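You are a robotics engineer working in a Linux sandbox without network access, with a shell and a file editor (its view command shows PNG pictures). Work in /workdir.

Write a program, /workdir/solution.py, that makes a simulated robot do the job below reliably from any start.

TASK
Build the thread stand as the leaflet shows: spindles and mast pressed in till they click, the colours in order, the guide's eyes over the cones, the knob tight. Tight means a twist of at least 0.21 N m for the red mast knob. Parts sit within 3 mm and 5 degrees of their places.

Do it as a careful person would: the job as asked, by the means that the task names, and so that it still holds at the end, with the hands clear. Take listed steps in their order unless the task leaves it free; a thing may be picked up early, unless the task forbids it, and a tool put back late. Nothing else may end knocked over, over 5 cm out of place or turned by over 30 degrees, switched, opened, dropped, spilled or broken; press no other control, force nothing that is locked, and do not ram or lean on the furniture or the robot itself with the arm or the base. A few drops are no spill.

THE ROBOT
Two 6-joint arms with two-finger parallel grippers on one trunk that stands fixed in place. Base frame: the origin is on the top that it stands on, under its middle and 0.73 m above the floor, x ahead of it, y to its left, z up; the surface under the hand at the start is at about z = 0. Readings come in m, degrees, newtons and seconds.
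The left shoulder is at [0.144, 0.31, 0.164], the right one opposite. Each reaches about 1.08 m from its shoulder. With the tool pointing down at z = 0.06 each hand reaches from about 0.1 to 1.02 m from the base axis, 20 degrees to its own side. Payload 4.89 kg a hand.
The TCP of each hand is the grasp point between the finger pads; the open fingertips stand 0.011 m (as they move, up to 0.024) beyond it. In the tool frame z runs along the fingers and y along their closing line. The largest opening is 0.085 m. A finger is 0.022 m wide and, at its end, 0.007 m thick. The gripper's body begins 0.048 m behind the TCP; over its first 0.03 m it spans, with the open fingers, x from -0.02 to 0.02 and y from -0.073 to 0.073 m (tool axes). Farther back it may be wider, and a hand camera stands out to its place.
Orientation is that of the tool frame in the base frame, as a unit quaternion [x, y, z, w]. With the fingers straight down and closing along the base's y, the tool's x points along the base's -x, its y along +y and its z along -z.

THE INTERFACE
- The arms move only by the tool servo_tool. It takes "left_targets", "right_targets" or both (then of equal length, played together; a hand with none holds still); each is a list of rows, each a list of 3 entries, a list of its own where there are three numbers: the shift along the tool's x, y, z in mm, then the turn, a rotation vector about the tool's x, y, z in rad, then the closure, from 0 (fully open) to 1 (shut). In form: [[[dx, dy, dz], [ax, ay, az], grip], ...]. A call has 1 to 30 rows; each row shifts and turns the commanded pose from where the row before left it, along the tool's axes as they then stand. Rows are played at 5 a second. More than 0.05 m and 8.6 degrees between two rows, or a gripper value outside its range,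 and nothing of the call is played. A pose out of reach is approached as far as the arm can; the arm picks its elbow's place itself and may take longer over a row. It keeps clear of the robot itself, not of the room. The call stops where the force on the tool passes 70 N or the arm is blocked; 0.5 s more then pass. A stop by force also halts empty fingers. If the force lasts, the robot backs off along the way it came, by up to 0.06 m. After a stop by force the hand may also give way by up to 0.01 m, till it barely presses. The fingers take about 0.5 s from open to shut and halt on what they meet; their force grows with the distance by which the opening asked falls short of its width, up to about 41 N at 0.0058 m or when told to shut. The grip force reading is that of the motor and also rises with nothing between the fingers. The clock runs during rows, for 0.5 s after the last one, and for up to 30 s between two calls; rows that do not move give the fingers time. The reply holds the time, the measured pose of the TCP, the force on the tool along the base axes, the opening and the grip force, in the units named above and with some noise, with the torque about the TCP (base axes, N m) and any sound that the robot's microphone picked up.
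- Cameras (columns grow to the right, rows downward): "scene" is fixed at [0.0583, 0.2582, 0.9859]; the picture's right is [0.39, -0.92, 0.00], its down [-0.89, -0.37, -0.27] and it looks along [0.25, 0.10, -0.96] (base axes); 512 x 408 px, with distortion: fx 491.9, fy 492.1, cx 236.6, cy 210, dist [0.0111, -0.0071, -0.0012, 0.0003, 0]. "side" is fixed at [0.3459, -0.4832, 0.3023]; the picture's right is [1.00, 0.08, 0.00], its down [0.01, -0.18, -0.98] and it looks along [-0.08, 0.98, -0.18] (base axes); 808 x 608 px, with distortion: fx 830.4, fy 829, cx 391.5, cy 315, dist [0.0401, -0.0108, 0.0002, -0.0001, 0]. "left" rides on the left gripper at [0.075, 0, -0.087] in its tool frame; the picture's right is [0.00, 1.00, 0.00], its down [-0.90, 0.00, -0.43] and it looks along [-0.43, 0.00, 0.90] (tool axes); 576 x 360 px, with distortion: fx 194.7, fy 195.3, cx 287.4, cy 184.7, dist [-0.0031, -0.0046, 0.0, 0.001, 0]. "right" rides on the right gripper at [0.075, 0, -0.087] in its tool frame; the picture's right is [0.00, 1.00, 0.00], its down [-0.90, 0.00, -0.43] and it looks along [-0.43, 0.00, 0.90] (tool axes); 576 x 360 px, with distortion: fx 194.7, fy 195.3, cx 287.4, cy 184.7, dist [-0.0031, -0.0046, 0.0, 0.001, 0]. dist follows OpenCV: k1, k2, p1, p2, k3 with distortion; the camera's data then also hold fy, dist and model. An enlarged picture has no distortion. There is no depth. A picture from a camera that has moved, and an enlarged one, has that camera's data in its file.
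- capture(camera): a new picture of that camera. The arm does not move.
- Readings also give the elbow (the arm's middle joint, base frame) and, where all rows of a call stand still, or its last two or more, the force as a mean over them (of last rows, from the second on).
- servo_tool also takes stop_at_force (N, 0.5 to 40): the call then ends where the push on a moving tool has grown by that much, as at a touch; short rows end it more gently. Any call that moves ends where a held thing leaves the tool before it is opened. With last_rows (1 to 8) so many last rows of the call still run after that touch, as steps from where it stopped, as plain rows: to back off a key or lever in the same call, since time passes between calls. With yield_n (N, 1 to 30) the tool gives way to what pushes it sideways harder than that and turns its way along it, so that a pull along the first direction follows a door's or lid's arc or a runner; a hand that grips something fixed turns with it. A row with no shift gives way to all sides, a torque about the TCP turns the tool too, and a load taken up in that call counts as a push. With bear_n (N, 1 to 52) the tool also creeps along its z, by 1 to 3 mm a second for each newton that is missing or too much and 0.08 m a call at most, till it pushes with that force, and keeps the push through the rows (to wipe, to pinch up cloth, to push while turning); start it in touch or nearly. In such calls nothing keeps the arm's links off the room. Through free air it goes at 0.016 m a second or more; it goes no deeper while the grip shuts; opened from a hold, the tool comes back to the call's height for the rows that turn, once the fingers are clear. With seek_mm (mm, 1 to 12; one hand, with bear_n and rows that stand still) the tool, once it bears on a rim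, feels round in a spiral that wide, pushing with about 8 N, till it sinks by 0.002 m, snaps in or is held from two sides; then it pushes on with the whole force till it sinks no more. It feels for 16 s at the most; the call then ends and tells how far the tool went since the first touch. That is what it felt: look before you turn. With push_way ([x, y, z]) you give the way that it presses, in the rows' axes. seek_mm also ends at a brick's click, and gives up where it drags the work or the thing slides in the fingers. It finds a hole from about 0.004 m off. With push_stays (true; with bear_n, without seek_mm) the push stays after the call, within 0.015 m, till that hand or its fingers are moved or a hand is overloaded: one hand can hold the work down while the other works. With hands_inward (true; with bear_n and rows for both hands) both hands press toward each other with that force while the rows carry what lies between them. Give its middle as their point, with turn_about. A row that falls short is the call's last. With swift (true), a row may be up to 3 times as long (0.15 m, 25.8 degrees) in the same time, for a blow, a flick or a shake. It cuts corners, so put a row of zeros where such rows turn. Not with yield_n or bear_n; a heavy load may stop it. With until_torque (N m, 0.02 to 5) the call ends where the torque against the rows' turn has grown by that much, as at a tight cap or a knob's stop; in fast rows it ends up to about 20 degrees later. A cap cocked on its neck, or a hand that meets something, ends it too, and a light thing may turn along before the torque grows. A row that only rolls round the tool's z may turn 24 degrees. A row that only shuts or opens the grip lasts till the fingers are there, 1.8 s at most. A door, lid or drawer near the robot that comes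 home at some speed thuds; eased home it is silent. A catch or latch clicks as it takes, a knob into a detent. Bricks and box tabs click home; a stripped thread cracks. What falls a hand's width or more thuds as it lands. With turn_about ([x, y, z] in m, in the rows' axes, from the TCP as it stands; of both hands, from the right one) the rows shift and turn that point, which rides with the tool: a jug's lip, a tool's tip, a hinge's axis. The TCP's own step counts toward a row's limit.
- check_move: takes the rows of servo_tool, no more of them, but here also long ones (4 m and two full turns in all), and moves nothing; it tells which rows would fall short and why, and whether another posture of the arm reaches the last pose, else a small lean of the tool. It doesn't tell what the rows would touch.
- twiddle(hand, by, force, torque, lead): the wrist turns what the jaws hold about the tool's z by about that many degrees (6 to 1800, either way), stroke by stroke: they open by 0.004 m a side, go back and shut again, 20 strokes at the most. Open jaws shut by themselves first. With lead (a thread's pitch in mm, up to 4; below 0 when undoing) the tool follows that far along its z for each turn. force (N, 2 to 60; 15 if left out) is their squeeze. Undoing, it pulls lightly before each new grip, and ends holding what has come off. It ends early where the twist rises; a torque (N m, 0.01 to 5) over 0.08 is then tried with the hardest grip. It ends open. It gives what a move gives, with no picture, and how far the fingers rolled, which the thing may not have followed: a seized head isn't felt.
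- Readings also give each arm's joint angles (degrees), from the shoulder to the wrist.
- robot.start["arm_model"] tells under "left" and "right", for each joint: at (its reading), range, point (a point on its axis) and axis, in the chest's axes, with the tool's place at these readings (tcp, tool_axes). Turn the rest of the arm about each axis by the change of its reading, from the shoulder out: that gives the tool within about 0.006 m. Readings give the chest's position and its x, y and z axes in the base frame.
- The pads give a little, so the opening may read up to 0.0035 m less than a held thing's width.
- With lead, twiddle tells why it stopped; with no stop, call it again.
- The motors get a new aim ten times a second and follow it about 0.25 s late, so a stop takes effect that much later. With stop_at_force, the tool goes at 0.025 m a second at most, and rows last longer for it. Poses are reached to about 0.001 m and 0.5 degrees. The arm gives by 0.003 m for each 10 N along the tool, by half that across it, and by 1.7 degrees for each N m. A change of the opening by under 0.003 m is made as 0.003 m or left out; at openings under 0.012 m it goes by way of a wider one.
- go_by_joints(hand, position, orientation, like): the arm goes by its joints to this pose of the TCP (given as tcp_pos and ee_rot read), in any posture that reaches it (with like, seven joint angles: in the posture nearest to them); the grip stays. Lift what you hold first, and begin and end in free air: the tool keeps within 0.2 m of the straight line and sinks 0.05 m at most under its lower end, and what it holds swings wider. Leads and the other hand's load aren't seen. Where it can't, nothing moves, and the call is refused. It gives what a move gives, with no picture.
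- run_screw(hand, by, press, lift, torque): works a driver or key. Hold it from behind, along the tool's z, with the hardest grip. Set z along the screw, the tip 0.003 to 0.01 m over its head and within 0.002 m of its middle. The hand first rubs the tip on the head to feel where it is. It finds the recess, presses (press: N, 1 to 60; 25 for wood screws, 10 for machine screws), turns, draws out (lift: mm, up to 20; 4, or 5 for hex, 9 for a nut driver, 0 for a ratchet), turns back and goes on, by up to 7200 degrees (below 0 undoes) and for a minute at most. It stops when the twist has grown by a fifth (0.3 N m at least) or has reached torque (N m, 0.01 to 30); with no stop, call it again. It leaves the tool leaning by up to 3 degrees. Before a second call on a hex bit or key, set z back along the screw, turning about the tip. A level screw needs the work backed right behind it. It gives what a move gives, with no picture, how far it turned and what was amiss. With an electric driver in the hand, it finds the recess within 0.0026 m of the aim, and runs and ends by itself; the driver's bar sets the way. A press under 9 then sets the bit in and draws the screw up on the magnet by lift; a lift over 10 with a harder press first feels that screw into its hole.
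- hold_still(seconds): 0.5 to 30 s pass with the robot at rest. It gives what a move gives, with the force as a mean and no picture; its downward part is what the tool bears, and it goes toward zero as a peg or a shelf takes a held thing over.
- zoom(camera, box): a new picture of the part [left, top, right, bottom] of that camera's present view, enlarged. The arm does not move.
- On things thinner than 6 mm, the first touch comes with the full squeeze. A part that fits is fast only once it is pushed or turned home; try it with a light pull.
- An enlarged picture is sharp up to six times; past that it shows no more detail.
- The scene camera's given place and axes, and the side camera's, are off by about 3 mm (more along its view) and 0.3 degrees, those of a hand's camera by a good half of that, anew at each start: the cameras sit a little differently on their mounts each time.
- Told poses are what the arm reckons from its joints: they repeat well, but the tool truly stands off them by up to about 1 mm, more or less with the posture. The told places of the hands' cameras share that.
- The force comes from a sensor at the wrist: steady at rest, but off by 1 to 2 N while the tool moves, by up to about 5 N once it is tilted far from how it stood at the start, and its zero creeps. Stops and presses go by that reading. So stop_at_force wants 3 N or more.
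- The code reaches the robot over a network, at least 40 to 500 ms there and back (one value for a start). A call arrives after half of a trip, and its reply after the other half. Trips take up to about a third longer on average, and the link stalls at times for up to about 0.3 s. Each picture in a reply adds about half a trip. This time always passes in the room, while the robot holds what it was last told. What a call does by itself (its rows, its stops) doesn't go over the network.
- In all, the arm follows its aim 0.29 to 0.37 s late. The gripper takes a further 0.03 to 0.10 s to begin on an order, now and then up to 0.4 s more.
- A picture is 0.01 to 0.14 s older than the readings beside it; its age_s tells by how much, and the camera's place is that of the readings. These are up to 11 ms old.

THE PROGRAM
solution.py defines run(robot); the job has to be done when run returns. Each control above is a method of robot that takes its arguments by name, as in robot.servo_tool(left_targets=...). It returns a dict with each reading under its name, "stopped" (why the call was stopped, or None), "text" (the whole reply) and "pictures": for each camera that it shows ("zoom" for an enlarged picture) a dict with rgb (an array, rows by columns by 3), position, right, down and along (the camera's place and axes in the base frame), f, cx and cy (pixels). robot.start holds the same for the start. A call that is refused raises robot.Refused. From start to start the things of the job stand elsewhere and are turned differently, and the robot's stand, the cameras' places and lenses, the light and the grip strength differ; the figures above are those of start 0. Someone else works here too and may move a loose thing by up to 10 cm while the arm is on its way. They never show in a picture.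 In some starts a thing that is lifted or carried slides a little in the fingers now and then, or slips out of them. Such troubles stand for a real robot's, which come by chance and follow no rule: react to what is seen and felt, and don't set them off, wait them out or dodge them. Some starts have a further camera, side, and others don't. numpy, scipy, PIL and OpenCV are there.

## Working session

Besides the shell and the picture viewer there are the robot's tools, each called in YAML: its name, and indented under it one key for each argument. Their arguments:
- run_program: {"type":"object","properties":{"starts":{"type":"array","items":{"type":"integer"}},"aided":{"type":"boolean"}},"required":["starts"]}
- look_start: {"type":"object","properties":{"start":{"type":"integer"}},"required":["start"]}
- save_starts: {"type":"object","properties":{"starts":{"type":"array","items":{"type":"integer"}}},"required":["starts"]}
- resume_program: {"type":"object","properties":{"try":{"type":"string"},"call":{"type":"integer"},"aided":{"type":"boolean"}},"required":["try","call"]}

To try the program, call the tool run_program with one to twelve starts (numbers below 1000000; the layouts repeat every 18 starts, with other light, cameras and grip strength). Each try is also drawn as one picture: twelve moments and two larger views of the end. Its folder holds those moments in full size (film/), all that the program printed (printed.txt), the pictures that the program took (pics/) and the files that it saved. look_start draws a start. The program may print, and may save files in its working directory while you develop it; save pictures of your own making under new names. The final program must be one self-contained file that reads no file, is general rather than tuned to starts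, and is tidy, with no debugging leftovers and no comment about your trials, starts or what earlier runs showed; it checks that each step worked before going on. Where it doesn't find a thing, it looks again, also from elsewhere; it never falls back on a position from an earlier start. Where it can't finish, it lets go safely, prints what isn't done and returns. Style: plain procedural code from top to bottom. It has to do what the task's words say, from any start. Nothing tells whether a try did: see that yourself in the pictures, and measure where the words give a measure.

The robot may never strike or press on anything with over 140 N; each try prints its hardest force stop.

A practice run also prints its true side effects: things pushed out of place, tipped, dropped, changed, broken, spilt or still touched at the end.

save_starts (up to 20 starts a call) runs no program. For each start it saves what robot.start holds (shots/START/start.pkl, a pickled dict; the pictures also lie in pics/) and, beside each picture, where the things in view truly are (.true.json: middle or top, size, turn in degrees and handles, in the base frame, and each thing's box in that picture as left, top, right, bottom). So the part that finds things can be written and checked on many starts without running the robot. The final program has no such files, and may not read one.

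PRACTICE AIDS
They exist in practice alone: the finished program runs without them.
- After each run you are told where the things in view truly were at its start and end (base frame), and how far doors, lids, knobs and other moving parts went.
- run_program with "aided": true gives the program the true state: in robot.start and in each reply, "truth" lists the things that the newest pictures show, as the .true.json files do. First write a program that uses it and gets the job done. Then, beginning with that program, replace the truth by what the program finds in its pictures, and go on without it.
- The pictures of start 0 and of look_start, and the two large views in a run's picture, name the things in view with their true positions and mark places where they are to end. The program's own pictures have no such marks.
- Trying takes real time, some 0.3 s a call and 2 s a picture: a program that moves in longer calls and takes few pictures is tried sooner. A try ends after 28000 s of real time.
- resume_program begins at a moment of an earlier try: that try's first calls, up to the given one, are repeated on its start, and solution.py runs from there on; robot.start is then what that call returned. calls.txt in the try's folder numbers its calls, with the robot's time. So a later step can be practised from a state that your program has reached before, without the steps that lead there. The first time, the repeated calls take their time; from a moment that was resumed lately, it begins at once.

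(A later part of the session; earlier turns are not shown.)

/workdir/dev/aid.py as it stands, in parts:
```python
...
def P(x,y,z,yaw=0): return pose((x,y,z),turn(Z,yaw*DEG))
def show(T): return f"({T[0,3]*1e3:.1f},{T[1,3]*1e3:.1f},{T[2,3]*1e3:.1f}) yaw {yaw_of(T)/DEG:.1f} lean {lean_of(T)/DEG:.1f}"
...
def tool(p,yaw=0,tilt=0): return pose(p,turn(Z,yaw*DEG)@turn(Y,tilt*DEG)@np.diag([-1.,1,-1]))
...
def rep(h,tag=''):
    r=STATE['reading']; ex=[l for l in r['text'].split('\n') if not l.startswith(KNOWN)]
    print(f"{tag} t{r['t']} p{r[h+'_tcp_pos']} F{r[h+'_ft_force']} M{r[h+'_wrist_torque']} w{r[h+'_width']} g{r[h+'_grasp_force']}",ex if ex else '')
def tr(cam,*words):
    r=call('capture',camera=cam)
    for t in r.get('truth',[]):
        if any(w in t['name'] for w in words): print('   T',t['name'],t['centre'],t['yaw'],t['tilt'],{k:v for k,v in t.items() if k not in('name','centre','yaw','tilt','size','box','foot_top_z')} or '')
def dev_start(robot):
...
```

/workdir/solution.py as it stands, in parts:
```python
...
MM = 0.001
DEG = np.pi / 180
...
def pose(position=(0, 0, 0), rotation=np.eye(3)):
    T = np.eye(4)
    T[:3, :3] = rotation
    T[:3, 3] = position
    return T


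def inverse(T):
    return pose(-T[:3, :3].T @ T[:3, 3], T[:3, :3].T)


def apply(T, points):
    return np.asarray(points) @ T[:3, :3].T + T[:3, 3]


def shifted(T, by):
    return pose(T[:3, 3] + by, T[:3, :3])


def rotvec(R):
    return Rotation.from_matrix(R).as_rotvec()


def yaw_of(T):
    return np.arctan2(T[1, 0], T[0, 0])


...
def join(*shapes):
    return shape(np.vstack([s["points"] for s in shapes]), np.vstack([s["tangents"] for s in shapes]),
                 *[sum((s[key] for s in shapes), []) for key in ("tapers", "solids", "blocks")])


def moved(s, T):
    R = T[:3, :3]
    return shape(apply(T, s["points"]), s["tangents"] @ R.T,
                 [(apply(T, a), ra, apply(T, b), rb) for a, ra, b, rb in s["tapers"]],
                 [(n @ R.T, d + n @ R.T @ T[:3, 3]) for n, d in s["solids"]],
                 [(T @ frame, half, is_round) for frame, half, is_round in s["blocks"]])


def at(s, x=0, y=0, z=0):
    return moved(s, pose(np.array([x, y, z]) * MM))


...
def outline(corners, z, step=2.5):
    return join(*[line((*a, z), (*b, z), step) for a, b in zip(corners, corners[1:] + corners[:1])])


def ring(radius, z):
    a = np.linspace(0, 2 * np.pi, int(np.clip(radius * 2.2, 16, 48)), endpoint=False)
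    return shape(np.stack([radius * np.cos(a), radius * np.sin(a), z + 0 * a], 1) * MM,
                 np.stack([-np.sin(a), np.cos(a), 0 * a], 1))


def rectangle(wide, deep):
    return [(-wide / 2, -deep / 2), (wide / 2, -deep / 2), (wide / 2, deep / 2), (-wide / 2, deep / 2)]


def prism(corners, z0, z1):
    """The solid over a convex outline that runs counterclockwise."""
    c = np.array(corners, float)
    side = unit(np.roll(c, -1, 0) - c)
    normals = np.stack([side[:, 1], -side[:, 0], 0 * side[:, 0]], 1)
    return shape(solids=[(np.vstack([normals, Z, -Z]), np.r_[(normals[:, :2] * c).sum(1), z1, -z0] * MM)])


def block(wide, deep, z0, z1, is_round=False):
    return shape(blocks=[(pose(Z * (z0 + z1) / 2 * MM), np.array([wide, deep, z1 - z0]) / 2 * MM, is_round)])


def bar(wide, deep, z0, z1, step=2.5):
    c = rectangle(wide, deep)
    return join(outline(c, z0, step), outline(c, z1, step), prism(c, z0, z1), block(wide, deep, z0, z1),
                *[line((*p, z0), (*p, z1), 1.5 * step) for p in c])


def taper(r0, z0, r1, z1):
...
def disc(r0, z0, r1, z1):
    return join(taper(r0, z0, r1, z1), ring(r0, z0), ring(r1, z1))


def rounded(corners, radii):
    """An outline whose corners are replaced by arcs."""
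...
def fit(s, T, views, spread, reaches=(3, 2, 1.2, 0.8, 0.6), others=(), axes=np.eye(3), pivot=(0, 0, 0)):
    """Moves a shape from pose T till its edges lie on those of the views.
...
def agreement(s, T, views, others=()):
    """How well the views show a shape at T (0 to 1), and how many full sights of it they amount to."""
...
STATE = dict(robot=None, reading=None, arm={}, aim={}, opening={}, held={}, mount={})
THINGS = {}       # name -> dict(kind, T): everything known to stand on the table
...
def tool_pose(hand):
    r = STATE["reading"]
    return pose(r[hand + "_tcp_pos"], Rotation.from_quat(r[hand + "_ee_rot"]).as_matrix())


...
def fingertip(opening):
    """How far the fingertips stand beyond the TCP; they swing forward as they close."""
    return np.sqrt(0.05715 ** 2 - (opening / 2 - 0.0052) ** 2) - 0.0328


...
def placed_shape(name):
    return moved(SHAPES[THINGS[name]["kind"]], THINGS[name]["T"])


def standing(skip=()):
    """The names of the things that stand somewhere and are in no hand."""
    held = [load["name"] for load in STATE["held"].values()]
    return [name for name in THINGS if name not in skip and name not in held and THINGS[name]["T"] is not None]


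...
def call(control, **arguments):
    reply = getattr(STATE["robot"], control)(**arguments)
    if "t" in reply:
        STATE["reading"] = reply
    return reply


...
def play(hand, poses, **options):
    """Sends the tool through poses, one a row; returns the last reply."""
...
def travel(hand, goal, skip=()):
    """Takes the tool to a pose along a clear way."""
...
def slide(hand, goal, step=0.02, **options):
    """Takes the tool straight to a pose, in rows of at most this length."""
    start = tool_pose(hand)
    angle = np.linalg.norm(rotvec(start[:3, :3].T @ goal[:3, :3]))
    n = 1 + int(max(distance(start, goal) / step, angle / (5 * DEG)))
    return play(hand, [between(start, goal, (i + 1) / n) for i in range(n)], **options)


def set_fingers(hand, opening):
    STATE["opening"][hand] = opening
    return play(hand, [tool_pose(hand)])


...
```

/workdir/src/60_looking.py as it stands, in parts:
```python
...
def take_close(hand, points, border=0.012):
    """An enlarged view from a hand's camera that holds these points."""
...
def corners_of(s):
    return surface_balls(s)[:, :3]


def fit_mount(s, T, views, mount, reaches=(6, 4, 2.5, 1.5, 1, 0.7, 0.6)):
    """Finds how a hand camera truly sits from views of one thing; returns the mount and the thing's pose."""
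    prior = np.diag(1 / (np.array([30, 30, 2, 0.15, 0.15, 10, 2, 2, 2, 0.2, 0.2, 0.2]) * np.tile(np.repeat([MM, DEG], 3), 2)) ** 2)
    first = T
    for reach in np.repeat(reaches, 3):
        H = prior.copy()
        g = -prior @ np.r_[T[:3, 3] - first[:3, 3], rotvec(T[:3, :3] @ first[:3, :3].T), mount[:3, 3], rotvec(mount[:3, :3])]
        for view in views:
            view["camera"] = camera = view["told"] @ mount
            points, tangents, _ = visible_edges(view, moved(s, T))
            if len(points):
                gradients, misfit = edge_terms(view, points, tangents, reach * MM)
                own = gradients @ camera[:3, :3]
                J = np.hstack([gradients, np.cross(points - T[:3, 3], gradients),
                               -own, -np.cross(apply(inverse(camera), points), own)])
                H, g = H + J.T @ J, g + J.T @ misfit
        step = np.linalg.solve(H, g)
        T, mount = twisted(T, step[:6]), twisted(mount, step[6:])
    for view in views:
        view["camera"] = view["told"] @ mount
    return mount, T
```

View /workdir/v/a.png

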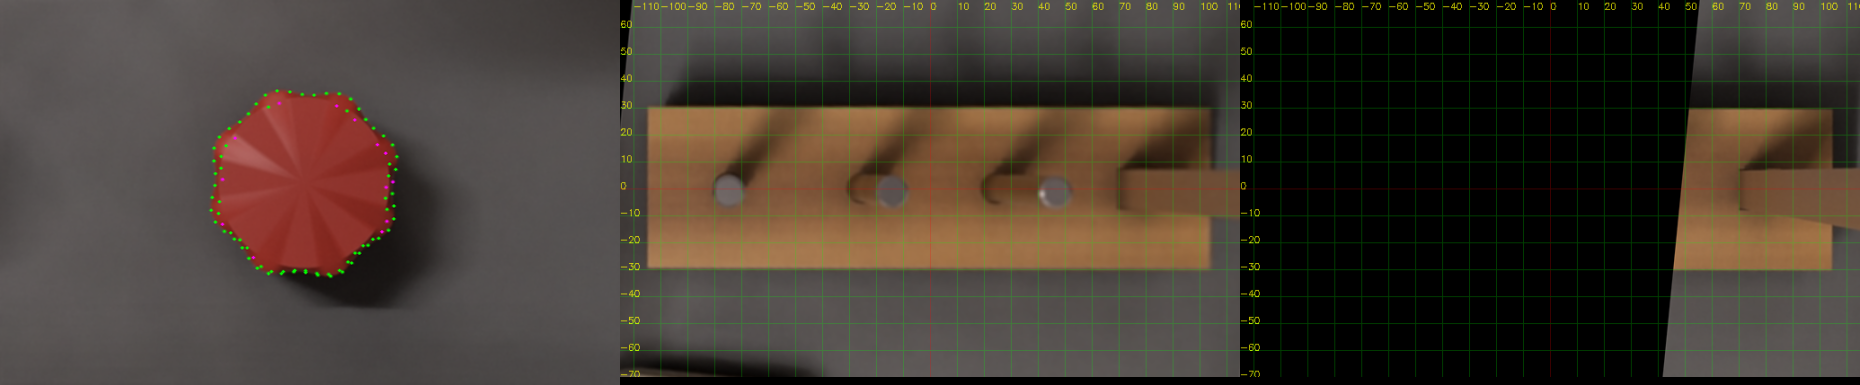

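```bash
cd /workdir; cat > src/20_shapes.py <<'E'


def below(s, z):
    """The same shape, hiding nothing above z, so that the rim of a chamfered hole stays in view."""
    return dict(s, solids=[(n, np.r_[d[:-2], z * MM, d[-1]]) for n, d in s["solids"]])


SOCKET_X, SOCKET_Y, MAST_Y = (-68, 0, 68), -24.6, 39.4      # on the base, whose y points to the mast
RACK_X = (-75.5, -25.5, 24.5, 77.5)                         # three spindles, then the mast
PLATE = rounded([(-105, -62.5), (105, -62.5), (105, 27.3), (29.7, 62.5), (-29.7, 62.5), (-105, 27.3)],
                [22, 30, 20, 20, 20, 20])
BOSS = join(below(taper(13, 16, 12, 33.6), 31.5), ring(12, 33.6), ring(5.15, 32.4))
EYE = join(disc(9, 0, 9, 9), ring(2.8, 9), ring(2.8, 0))
LOBES = [tuple((15.2 + 0.8 * np.cos(8 * a)) * np.array([np.cos(a), np.sin(a)])) for a in np.arange(48) * np.pi / 24]
SHAPES = {
    "base": join(outline(PLATE, 14, 5), prism(PLATE, 0, 14), block(210, 88, 0, 16), at(block(210, 88, 0, 16), 0, -18),
                 at(block(100, 40, 0, 16), 0, 42), *[at(BOSS, x, SOCKET_Y) for x in SOCKET_X],
                 at(join(below(bar(24.8, 24.8, 16, 42), 39.5), outline(rectangle(14.5, 14.5), 40.3)), 0, MAST_Y)),
    "spindle": join(taper(5, 0, 5, 90), ring(4.6, 0.4), ring(4.6, 89.6)),
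    "holder": join(disc(28, 0, 28, 4), taper(17, 4, 17, 17), taper(17, 17, 13.5, 36), ring(17, 4),
                   ring(13.5, 36), ring(5.4, 36), ring(5.4, 0)),
    "cone": join(taper(26, 0, 26, 6), ring(26, 0), taper(26, 6, 20, 95), ring(20, 95), disc(10.5, 95, 9, 108),
                 ring(5.9, 108)),
    "mast": join(bar(14, 14, 0, 200, 4), bar(10, 10, 200, 216), taper(2.9, 216, 2.9, 228), ring(2.2, 228)),
    "guide": join(bar(25, 25, 0, 18), outline(rectangle(10.5, 10.5), 18), at(bar(12, 43, 0, 8), 0, -34),
                  *[at(bar(51, 9.7, 0, 8.3), x, -64) for x in (-34, 34)], *[at(EYE, x, -64) for x in SOCKET_X]),
    "knob": join(outline(LOBES, 18.5), outline(LOBES, 1), dict(taper(14.4, 0, 14.4, 18.5), tapers=[], blocks=[]),
                 block(32, 32, 0, 20, True)),
    "rack": bar(210, 60, 0, 34, 6),
}
E
sed -i 's/np.array(\[30, 30, 2, 0.15/np.array([30, 30, 0.5, 0.15/' src/60_looking.py
cat > dev/x4.py <<'E'
GR=dict(spindle=(62,10,30),holder=(6,34,56),cone=(70,43,66),mast=(170,14,34),guide=(3,25,45),knob=(4,30,50),base=(20,25,45))
LOG=[]
def keep(v,**k): LOG.append(dict(k,view={a:(v[a].astype('u1') if a=='image' else v[a]) for a in v if a not in('gx','gy')}))
def others(name): return [s for n in standing([name]) for s in placed_shape(n)['solids']]
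def locate(h,name,spread=(5,5,.5,.05,.05,3),part=None):
    s=SHAPES[THINGS[name]['kind']]; pts=corners_of(placed_shape(name))
    if part: pts=pts[pts[:,2]>part]
    v=take_close(h,pts); T=fit(s,THINGS[name]['T'],[v],spread,others=others(name))
    print('locate',name,show(THINGS[name]['T']),'->',show(T),np.round(agreement(s,T,[v],others(name)),2)); THINGS[name]['T']=T; keep(v,name=name,T=T)
def calib(h):
    c=THINGS['base']['T'][:3,3]; vs=[]
    for yaw in (-90,0,90):
        travel(h,tool(c+Z*.19,yaw)); vs.append(take_close(h,corners_of(placed_shape('base'))))
    STATE['mount'][h],THINGS['base']['T']=fit_mount(SHAPES['base'],THINGS['base']['T'],vs,np.eye(4)); print(h,STATE['mount'][h][:3,3],show(THINGS['base']['T']))
def pick(h,name,yaw,tilt=0,close=1.0):
    k=THINGS[name]['kind']; floor,w,op=GR[k]
    def G():
        gp=apply(THINGS[name]['T'],(0,MAST_Y*MM if k=='base' else 0,(floor+4*np.cos(tilt*DEG)+11*abs(np.sin(tilt*DEG)))*MM))
        return tool(gp,yaw,tilt)@pose((0,0,.004-fingertip(w*MM)))
    STATE['opening'][h]=op*MM
    travel(h,shifted(G(),Z*.1)); locate(h,name,spread=(5,5,.5,.05,.05,3 if k!='knob' else 20))
    slide(h,G()); rep(h,'at grasp')
    STATE['held'][h]=dict(name=name,closure=close,grip=np.eye(4)); play(h,[tool_pose(h)]); rep(h,'closed')
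    T=tool_pose(h); g=inverse(T)@THINGS[name]['T']; print('   off-centre',np.round(apply(g,(0,0,floor*MM))*1e3,2))
    if k!='base': g[1,3]-=apply(g,(0,0,floor*MM+.005))[1]
    STATE['held'][h]['grip']=g
    slide(h,shifted(T,Z*(.06 if k!='base' else .004)),.01); STATE['reading']=call('hold_still',seconds=.6); rep(h,'lifted'); print('   weight',STATE['reading'][h+'_mean force'])
def inhand(h):
    L=STATE['held'][h]; s=SHAPES[THINGS[L['name']]['kind']]; T=tool_pose(h); v=take_close(h,corners_of(moved(s,T@L['grip'])))
    T2=fit(s,T@L['grip'],[v],(2,.1,2,.1,2,.1),axes=T[:3,:3],pivot=apply(inverse(L['grip']),(0,0,.01)))
    d=inverse(T)@T2; print('inhand',np.round((d[:3,3]-L['grip'][:3,3])*1e3,2),np.round(rotvec(d[:3,:3]@L['grip'][:3,:3].T)/DEG,2),np.round(agreement(s,T2,[v]),2)); keep(v,name=L['name'],T=T2,held=1)
def goal(h,local,yaw=None):
    g=STATE['held'][h]['grip']; T=THINGS['base']['T']@local
    if yaw is not None: T=T@P(0,0,0,yaw-(yaw_of(T@inverse(g))/DEG-180))
    return T@inverse(g)
def creep(h,n,d=1,until=45):
    for i in range(n):
        g=STATE['held'][h]['closure']; R=tool_pose(h)[:3,:3]
        r=call('servo_tool',**{h+'_targets':[[(R.T@(-Z*d)).tolist(),[0,0,0],g]]}); rep(h,f'   bottom z {(tool_pose(h)@STATE["held"][h]["grip"])[2,3]*1e3:.1f}')
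        if r[h+'_ft_force'][2]>until or r['stopped']: break
def release(h,up=.08):
    L=STATE['held'].pop(h); THINGS[L['name']]['T']=tool_pose(h)@L['grip']; set_fingers(h,STATE['opening'][h]); rep(h,'opened'); slide(h,shifted(tool_pose(h),Z*up))
def bz(h): return f'bottom z {(tool_pose(h)@STATE["held"][h]["grip"])[2,3]*1e3:.1f}'
def run(robot):
    dev_start(robot)
    try: go()
    finally: pickle.dump(LOG,open('log.pkl','wb'))
def go():
    travel('right',tool((.3,-.2,.35))); h='left'; calib(h)
    for i,n in enumerate(['spindle 1','spindle 2','spindle 3']):
        pick(h,n,0 if i<2 else 90,0 if i<2 else 0); inhand(h)
        L=P(SOCKET_X[i]*MM,SOCKET_Y*MM,.034)
        travel(h,shifted(goal(h,L,0),Z*.07)); locate(h,'base')
        slide(h,shifted(goal(h,L,0),Z*.004)); rep(h,'hover'); print('   err',np.round((tool_pose(h)[:3,3]-goal(h,L,0)[:3,3])*1e3,2))
        slide(h,shifted(goal(h,L,0),-Z*.03),.004,stop_at_force=4); rep(h,bz(h))
        if i==0: creep(h,18,1.5)
        elif i==1:
            call('servo_tool',left_targets=[[[0,0,0],[0,0,0],1]]*12,bear_n=35); rep(h,bz(h))
            call('servo_tool',left_targets=[[[0,0,0],[0,0,0],1]]*2); rep(h,bz(h))
        else:
            slide(h,shifted(tool_pose(h),-Z*.03),.003,stop_at_force=35); rep(h,bz(h))
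            call('servo_tool',left_targets=[[[0,0,0],[0,0,0],1]]*2); rep(h,bz(h))
        release(h); tr('left','spindle','base')
E
cat src/*.py dev/aid.py dev/x4.py > solution.py
```

```text
(no output)
```

run_program:
  starts: [4]
  aided: true

```text
start 4: the program ran to its end; ended at 99 s after 71 calls; force stops 0; side effects: none; picture: runs/007_start4/film.png
truly, at the start (base frame, m): thread stand base middle [0.305, 0.254, 0.021], turned -90.0 degrees; black cone holder middle [0.174, 0.047, 0.018], turned 161.0 degrees; pink thread cone middle [0.446, 0.091, 0.054], turned -19.0 degrees; black cone holder middle [0.415, -0.014, 0.018], turned 74.0 degrees; cream thread cone middle [0.354, 0.096, 0.054], turned -21.0 degrees; black cone holder middle [0.192, 0.207, 0.018], turned -10.0 degrees; teal thread cone middle [0.087, 0.131, 0.054], turned -149.0 degrees; white thread guide middle [0.44, 0.231, 0.009], turned -90.0 degrees; steel spindle middle [0.294, 0.436, 0.055], turned -85.0 degrees; steel spindle middle [0.344, 0.441, 0.055], turned -85.0 degrees; steel spindle middle [0.394, 0.445, 0.055], turned -85.0 degrees; square mast middle [0.446, 0.45, 0.124], turned -85.0 degrees; red mast knob middle [0.203, 0.294, 0.01], turned -3.0 degrees; thread stand leaflet middle [0.61, 0.229, 0.133], turned -92.0 degrees; spindle block middle [0.369, 0.443, 0.017], turned -85.0 degrees; red drum middle [0.425, -0.15, 0.026], turned -90.0 degrees
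truly, at the end (base frame, m): thread stand base middle [0.305, 0.254, 0.021], turned -91.0 degrees; black cone holder middle [0.174, 0.047, 0.018], turned 161.0 degrees; pink thread cone middle [0.446, 0.091, 0.054], turned -19.0 degrees; black cone holder middle [0.415, -0.014, 0.018], turned 74.0 degrees; cream thread cone middle [0.354, 0.096, 0.054], turned -21.0 degrees; black cone holder middle [0.19, 0.207, 0.018], turned -10.0 degrees; teal thread cone middle [0.087, 0.131, 0.054], turned -149.0 degrees; white thread guide middle [0.44, 0.231, 0.009], turned -90.0 degrees; steel spindle middle [0.281, 0.323, 0.061], turned -83.0 degrees; steel spindle middle [0.281, 0.255, 0.061], turned -83.0 degrees; steel spindle middle [0.236, 0.2, 0.04], turned -110.0 degrees; square mast middle [0.459, 0.452, 0.124], turned -90.0 degrees; red mast knob middle [0.203, 0.294, 0.01], turned -3.0 degrees; spindle block middle [0.374, 0.451, 0.017], turned -90.0 degrees; blue tape roll middle [0.29, -0.15, 0.024], turned -90.0 degrees; thread stand leaflet middle [0.61, 0.229, 0.133], turned -92.0 degrees
.5,-0.1) yaw -90.4 lean 0.1 [0.86 0.87]
hover t63.8 p[0.2815, 0.255, 0.1253] F[-0.3, 0.0, -0.3] M[-0.01, -0.05, 0.02] w0.01 g32.0 
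   err [0.25 0.1  4.24]
bottom z 15.9 t66.0 p[0.2812, 0.2547, 0.1031] F[-0.4, -0.8, -1.3] M[-0.03, -0.06, 0.01] w0.01 g31.7 ['heard: snap', "stopped in row 8 (left hand): the force on the tool changed by as much as was asked; the commanded pose now lies on the row's line, as far along as the tool got"]
bottom z -4.0 t69.1 p[0.2835, 0.2545, 0.0831] F[-1.3, 1.6, 19.9] M[0.03, 0.06, 0.03] w0.01 g31.4 
bottom z -4.0 t70.2 p[0.2835, 0.2545, 0.0831] F[-0.9, 1.2, 19.7] M[0.09, 0.1, 0.01] w0.01 g32.0 
opened t71.8 p[0.2835, 0.2545, 0.083] F[0.3, 0.2, 0.1] M[-0.02, 0.02, 0.02] w0.0296 g0.1 
   T thread stand base [0.305, 0.254, 0.021] -91.0 0 
   T steel spindle [0.281, 0.323, 0.061] -83.0 0 
   T steel spindle [0.281, 0.255, 0.061] -83.0 0 
   T steel spindle [0.394, 0.445, 0.055] -85.0 0 
   T spindle block [0.369, 0.443, 0.017] -85.0 0 
locate spindle 3 (394.0,445.0,10.0) yaw -85.0 lean 0.0 -> (393.8,444.9,9.9) yaw -85.0 lean 0.0 [1.   0.69]
at grasp t79.6 p[0.3933, 0.4453, 0.0972] F[0.2, 0.1, 0.5] M[-0.01, 0.02, 0.03] w0.0296 g0.1 
closed t81.0 p[0.3944, 0.4453, 0.0985] F[0.2, 0.0, 3.0] M[0.01, -0.59, -0.02] w0.01 g31.8 
   off-centre [ 0.51  1.15 26.55]
lifted t84.3 p[0.395, 0.4449, 0.1569] F[0.1, 0.1, -0.9] M[0.0, 0.0, 0.0] w0.01 g32.2 
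   weight [-0.07, 0.06, -0.98]
inhand [-0.88 -0.09  0.29] [ 0.04 -1.04  0.  ] [0.38 0.65]
locate base (305.9,254.5,-0.1) yaw -90.4 lean 0.1 -> (305.6,254.4,0.1) yaw -90.5 lean 0.0 [0.91 0.92]
hover t90.2 p[0.281, 0.1869, 0.1269] F[0.1, 0.0, 0.0] M[0.0, 0.0, 0.01] w0.0095 g32.0 
   err [ 0.06 -0.23  4.24]
bottom z 32.8 t91.6 p[0.2813, 0.187, 0.1213] F[0.5, 0.0, 1.1] M[-0.01, 0.04, 0.03] w0.0095 g31.6 ["stopped in row 4 (left hand): the force on the tool changed by as much as was asked; the commanded pose now lies on the row's line, as far along as the tool got"]
bottom z 10.0 t94.5 p[0.2826, 0.1864, 0.0985] F[-0.8, -0.2, 19.7] M[-0.05, -0.1, 0.01] w0.0095 g31.4 
bottom z 10.0 t95.7 p[0.2826, 0.1864, 0.0985] F[-0.7, -0.7, 19.5] M[0.02, -0.09, 0.02] w0.0095 g32.2 
opened t97.2 p[0.2826, 0.1864, 0.0984] F[0.1, 0.0, 0.2] M[0.02, 0.01, 0.03] w0.0296 g0.1 
   T thread stand base [0.305, 0.254, 0.021] -91.0 0 
   T steel spindle [0.281, 0.323, 0.061] -83.0 0 
   T steel spindle [0.281, 0.255, 0.061] -83.0 0 
   T steel spindle [0.236, 0.2, 0.04] -110.0 88 
   T spindle block [0.374, 0.451, 0.017] -90.0 0
```

```bash
cd /workdir && wc -l src/*.py dev/*.py && ls runs
```

```text
  156 src/10_geometry.py
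   30 src/20_shapes.py
  173 src/30_vision.py
  179 src/40_arms.py
  225 src/50_paths.py
   99 src/60_looking.py
   39 dev/aid.py
   56 dev/dims.py
   19 dev/rect.py
   32 dev/tools.py
   27 dev/x1.py
   36 dev/x2.py
   32 dev/x3.py
   63 dev/x4.py
   43 dev/x_lib.py
 1209 total
002_start1
003_start7
004_start0
005_start0
006_start4
007_start4
```

```bash
cd /workdir && cat src/10_geometry.py src/20_shapes.py
```

```text
"""Builds the thread stand: spindles, cone holders, cones, mast, guide and knob, in the leaflet's order.

Parts are found by fitting their edge models to pictures. Every grasp and path is planned against a model of
both arms and of what was seen on the table. Lengths are in metres, angles in radians, poses are 4x4 matrices.
"""
import cv2
import numpy as np
from scipy.spatial.transform import Rotation

MM = 0.001
DEG = np.pi / 180
X, Y, Z = np.eye(3)
HANDS = ("left", "right")


# ---------------------------------------------------------------- poses

def turn(axis, angle):
    return Rotation.from_rotvec(np.asarray(axis, float) * angle).as_matrix()


def pose(position=(0, 0, 0), rotation=np.eye(3)):
    T = np.eye(4)
    T[:3, :3] = rotation
    T[:3, 3] = position
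    return T


def inverse(T):
    return pose(-T[:3, :3].T @ T[:3, 3], T[:3, :3].T)


def apply(T, points):
    return np.asarray(points) @ T[:3, :3].T + T[:3, 3]


def shifted(T, by):
    return pose(T[:3, 3] + by, T[:3, :3])


def rotvec(R):
    return Rotation.from_matrix(R).as_rotvec()


def yaw_of(T):
    return np.arctan2(T[1, 0], T[0, 0])


def lean_of(T):
    return np.arccos(np.clip(T[2, 2], -1, 1))


def unit(v):
    return v / np.maximum(np.linalg.norm(v, axis=-1, keepdims=True), 1e-12)


def distance(a, b):
    return float(np.linalg.norm(a[:3, 3] - b[:3, 3]))


def between(A, B, share):
    """The pose at this share of the straight way from A to B."""
    return pose(A[:3, 3] + share * (B[:3, 3] - A[:3, 3]),
                A[:3, :3] @ turn(rotvec(A[:3, :3].T @ B[:3, :3]), share))


# ---------------------------------------------------------------- shapes of the parts (given in mm)
# A shape holds edge points with their directions, tapers (whose outlines depend on the view),
# convex solids that hide what is behind them, and blocks (boxes and cylinders) for collision checks.

def shape(points=(), tangents=(), tapers=(), solids=(), blocks=()):
    return dict(points=np.reshape(points, (-1, 3)), tangents=np.reshape(tangents, (-1, 3)),
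                tapers=list(tapers), solids=list(solids), blocks=list(blocks))


def join(*shapes):
    return shape(np.vstack([s["points"] for s in shapes]), np.vstack([s["tangents"] for s in shapes]),
                 *[sum((s[key] for s in shapes), []) for key in ("tapers", "solids", "blocks")])


def moved(s, T):
    R = T[:3, :3]
    return shape(apply(T, s["points"]), s["tangents"] @ R.T,
                 [(apply(T, a), ra, apply(T, b), rb) for a, ra, b, rb in s["tapers"]],
                 [(n @ R.T, d + n @ R.T @ T[:3, 3]) for n, d in s["solids"]],
                 [(T @ frame, half, is_round) for frame, half, is_round in s["blocks"]])


def at(s, x=0, y=0, z=0):
    return moved(s, pose(np.array([x, y, z]) * MM))


def line(a, b, step=2.5):
    a, b = np.array(a, float), np.array(b, float)
    n = max(1, int(np.linalg.norm(b - a) / step))
    return shape((a + np.outer((np.arange(n) + 0.5) / n, b - a)) * MM, np.tile(unit(b - a), (n, 1)))


def outline(corners, z, step=2.5):
    return join(*[line((*a, z), (*b, z), step) for a, b in zip(corners, corners[1:] + corners[:1])])


def ring(radius, z):
    a = np.linspace(0, 2 * np.pi, int(np.clip(radius * 2.2, 16, 48)), endpoint=False)
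    return shape(np.stack([radius * np.cos(a), radius * np.sin(a), z + 0 * a], 1) * MM,
                 np.stack([-np.sin(a), np.cos(a), 0 * a], 1))


def rectangle(wide, deep):
    return [(-wide / 2, -deep / 2), (wide / 2, -deep / 2), (wide / 2, deep / 2), (-wide / 2, deep / 2)]


def prism(corners, z0, z1):
    """The solid over a convex outline that runs counterclockwise."""
    c = np.array(corners, float)
    side = unit(np.roll(c, -1, 0) - c)
    normals = np.stack([side[:, 1], -side[:, 0], 0 * side[:, 0]], 1)
    return shape(solids=[(np.vstack([normals, Z, -Z]), np.r_[(normals[:, :2] * c).sum(1), z1, -z0] * MM)])


def block(wide, deep, z0, z1, is_round=False):
    return shape(blocks=[(pose(Z * (z0 + z1) / 2 * MM), np.array([wide, deep, z1 - z0]) / 2 * MM, is_round)])


def bar(wide, deep, z0, z1, step=2.5):
    c = rectangle(wide, deep)
    return join(outline(c, z0, step), outline(c, z1, step), prism(c, z0, z1), block(wide, deep, z0, z1),
                *[line((*p, z0), (*p, z1), 1.5 * step) for p in c])


def taper(r0, z0, r1, z1):
    a = np.linspace(0, 2 * np.pi, 12, endpoint=False)
    slope = (r0 - r1) / (z1 - z0)
    normals = np.stack([np.cos(a), np.sin(a), slope + 0 * a], 1)
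    solid = (np.vstack([normals, Z, -Z]), np.r_[0 * a + 0.96 * r0 + slope * z0, z1, -z0] * MM)
    wide = 2 * max(r0, r1)
    return join(shape(tapers=[(Z * z0 * MM, r0 * MM, Z * z1 * MM, r1 * MM)], solids=[solid]),
                block(wide, wide, z0, z1, True))


def disc(r0, z0, r1, z1):
    return join(taper(r0, z0, r1, z1), ring(r0, z0), ring(r1, z1))


def rounded(corners, radii):
    """An outline whose corners are replaced by arcs."""
    c = np.array(corners, float)
    out = []
    for before, here, after, radius in zip(np.roll(c, 1, 0), c, np.roll(c, -1, 0), radii):
        u, v = unit(before - here), unit(after - here)
        half = np.arccos(u @ v) / 2
        middle = here + unit(u + v) * radius / np.sin(half)
        first = np.arctan2(*(here + u * radius / np.tan(half) - middle)[::-1])
        for a in first + np.linspace(0, np.pi - 2 * half, 2 + int((np.pi - 2 * half) / 0.35)):
            out.append(tuple(middle + radius * np.array([np.cos(a), np.sin(a)])))
    return out


def below(s, z):
    """The same shape, hiding nothing above z, so that the rim of a chamfered hole stays in view."""
    return dict(s, solids=[(n, np.r_[d[:-2], z * MM, d[-1]]) for n, d in s["solids"]])


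SOCKET_X, SOCKET_Y, MAST_Y = (-68, 0, 68), -24.6, 39.4      # on the base, whose y points to the mast
RACK_X = (-75.5, -25.5, 24.5, 77.5)                         # three spindles, then the mast
PLATE = rounded([(-105, -62.5), (105, -62.5), (105, 27.3), (29.7, 62.5), (-29.7, 62.5), (-105, 27.3)],
                [22, 30, 20, 20, 20, 20])
BOSS = join(below(taper(13, 16, 12, 33.6), 31.5), ring(12, 33.6), ring(5.15, 32.4))
EYE = join(disc(9, 0, 9, 9), ring(2.8, 9), ring(2.8, 0))
LOBES = [tuple((15.2 + 0.8 * np.cos(8 * a)) * np.array([np.cos(a), np.sin(a)])) for a in np.arange(48) * np.pi / 24]
SHAPES = {
    "base": join(outline(PLATE, 14, 5), prism(PLATE, 0, 14), block(210, 88, 0, 16), at(block(210, 88, 0, 16), 0, -18),
                 at(block(100, 40, 0, 16), 0, 42), *[at(BOSS, x, SOCKET_Y) for x in SOCKET_X],
                 at(join(below(bar(24.8, 24.8, 16, 42), 39.5), outline(rectangle(14.5, 14.5), 40.3)), 0, MAST_Y)),
    "spindle": join(taper(5, 0, 5, 90), ring(4.6, 0.4), ring(4.6, 89.6)),
    "holder": join(disc(28, 0, 28, 4), taper(17, 4, 17, 17), taper(17, 17, 13.5, 36), ring(17, 4),
                   ring(13.5, 36), ring(5.4, 36), ring(5.4, 0)),
    "cone": join(taper(26, 0, 26, 6), ring(26, 0), taper(26, 6, 20, 95), ring(20, 95), disc(10.5, 95, 9, 108),
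                 ring(5.9, 108)),
    "mast": join(bar(14, 14, 0, 200, 4), bar(10, 10, 200, 216), taper(2.9, 216, 2.9, 228), ring(2.2, 228)),
    "guide": join(bar(25, 25, 0, 18), outline(rectangle(10.5, 10.5), 18), at(bar(12, 43, 0, 8), 0, -34),
                  *[at(bar(51, 9.7, 0, 8.3), x, -64) for x in (-34, 34)], *[at(EYE, x, -64) for x in SOCKET_X]),
    "knob": join(outline(LOBES, 18.5), outline(LOBES, 1), dict(taper(14.4, 0, 14.4, 18.5), tapers=[], blocks=[]),
                 block(32, 32, 0, 20, True)),
    "rack": bar(210, 60, 0, 34, 6),
}
```

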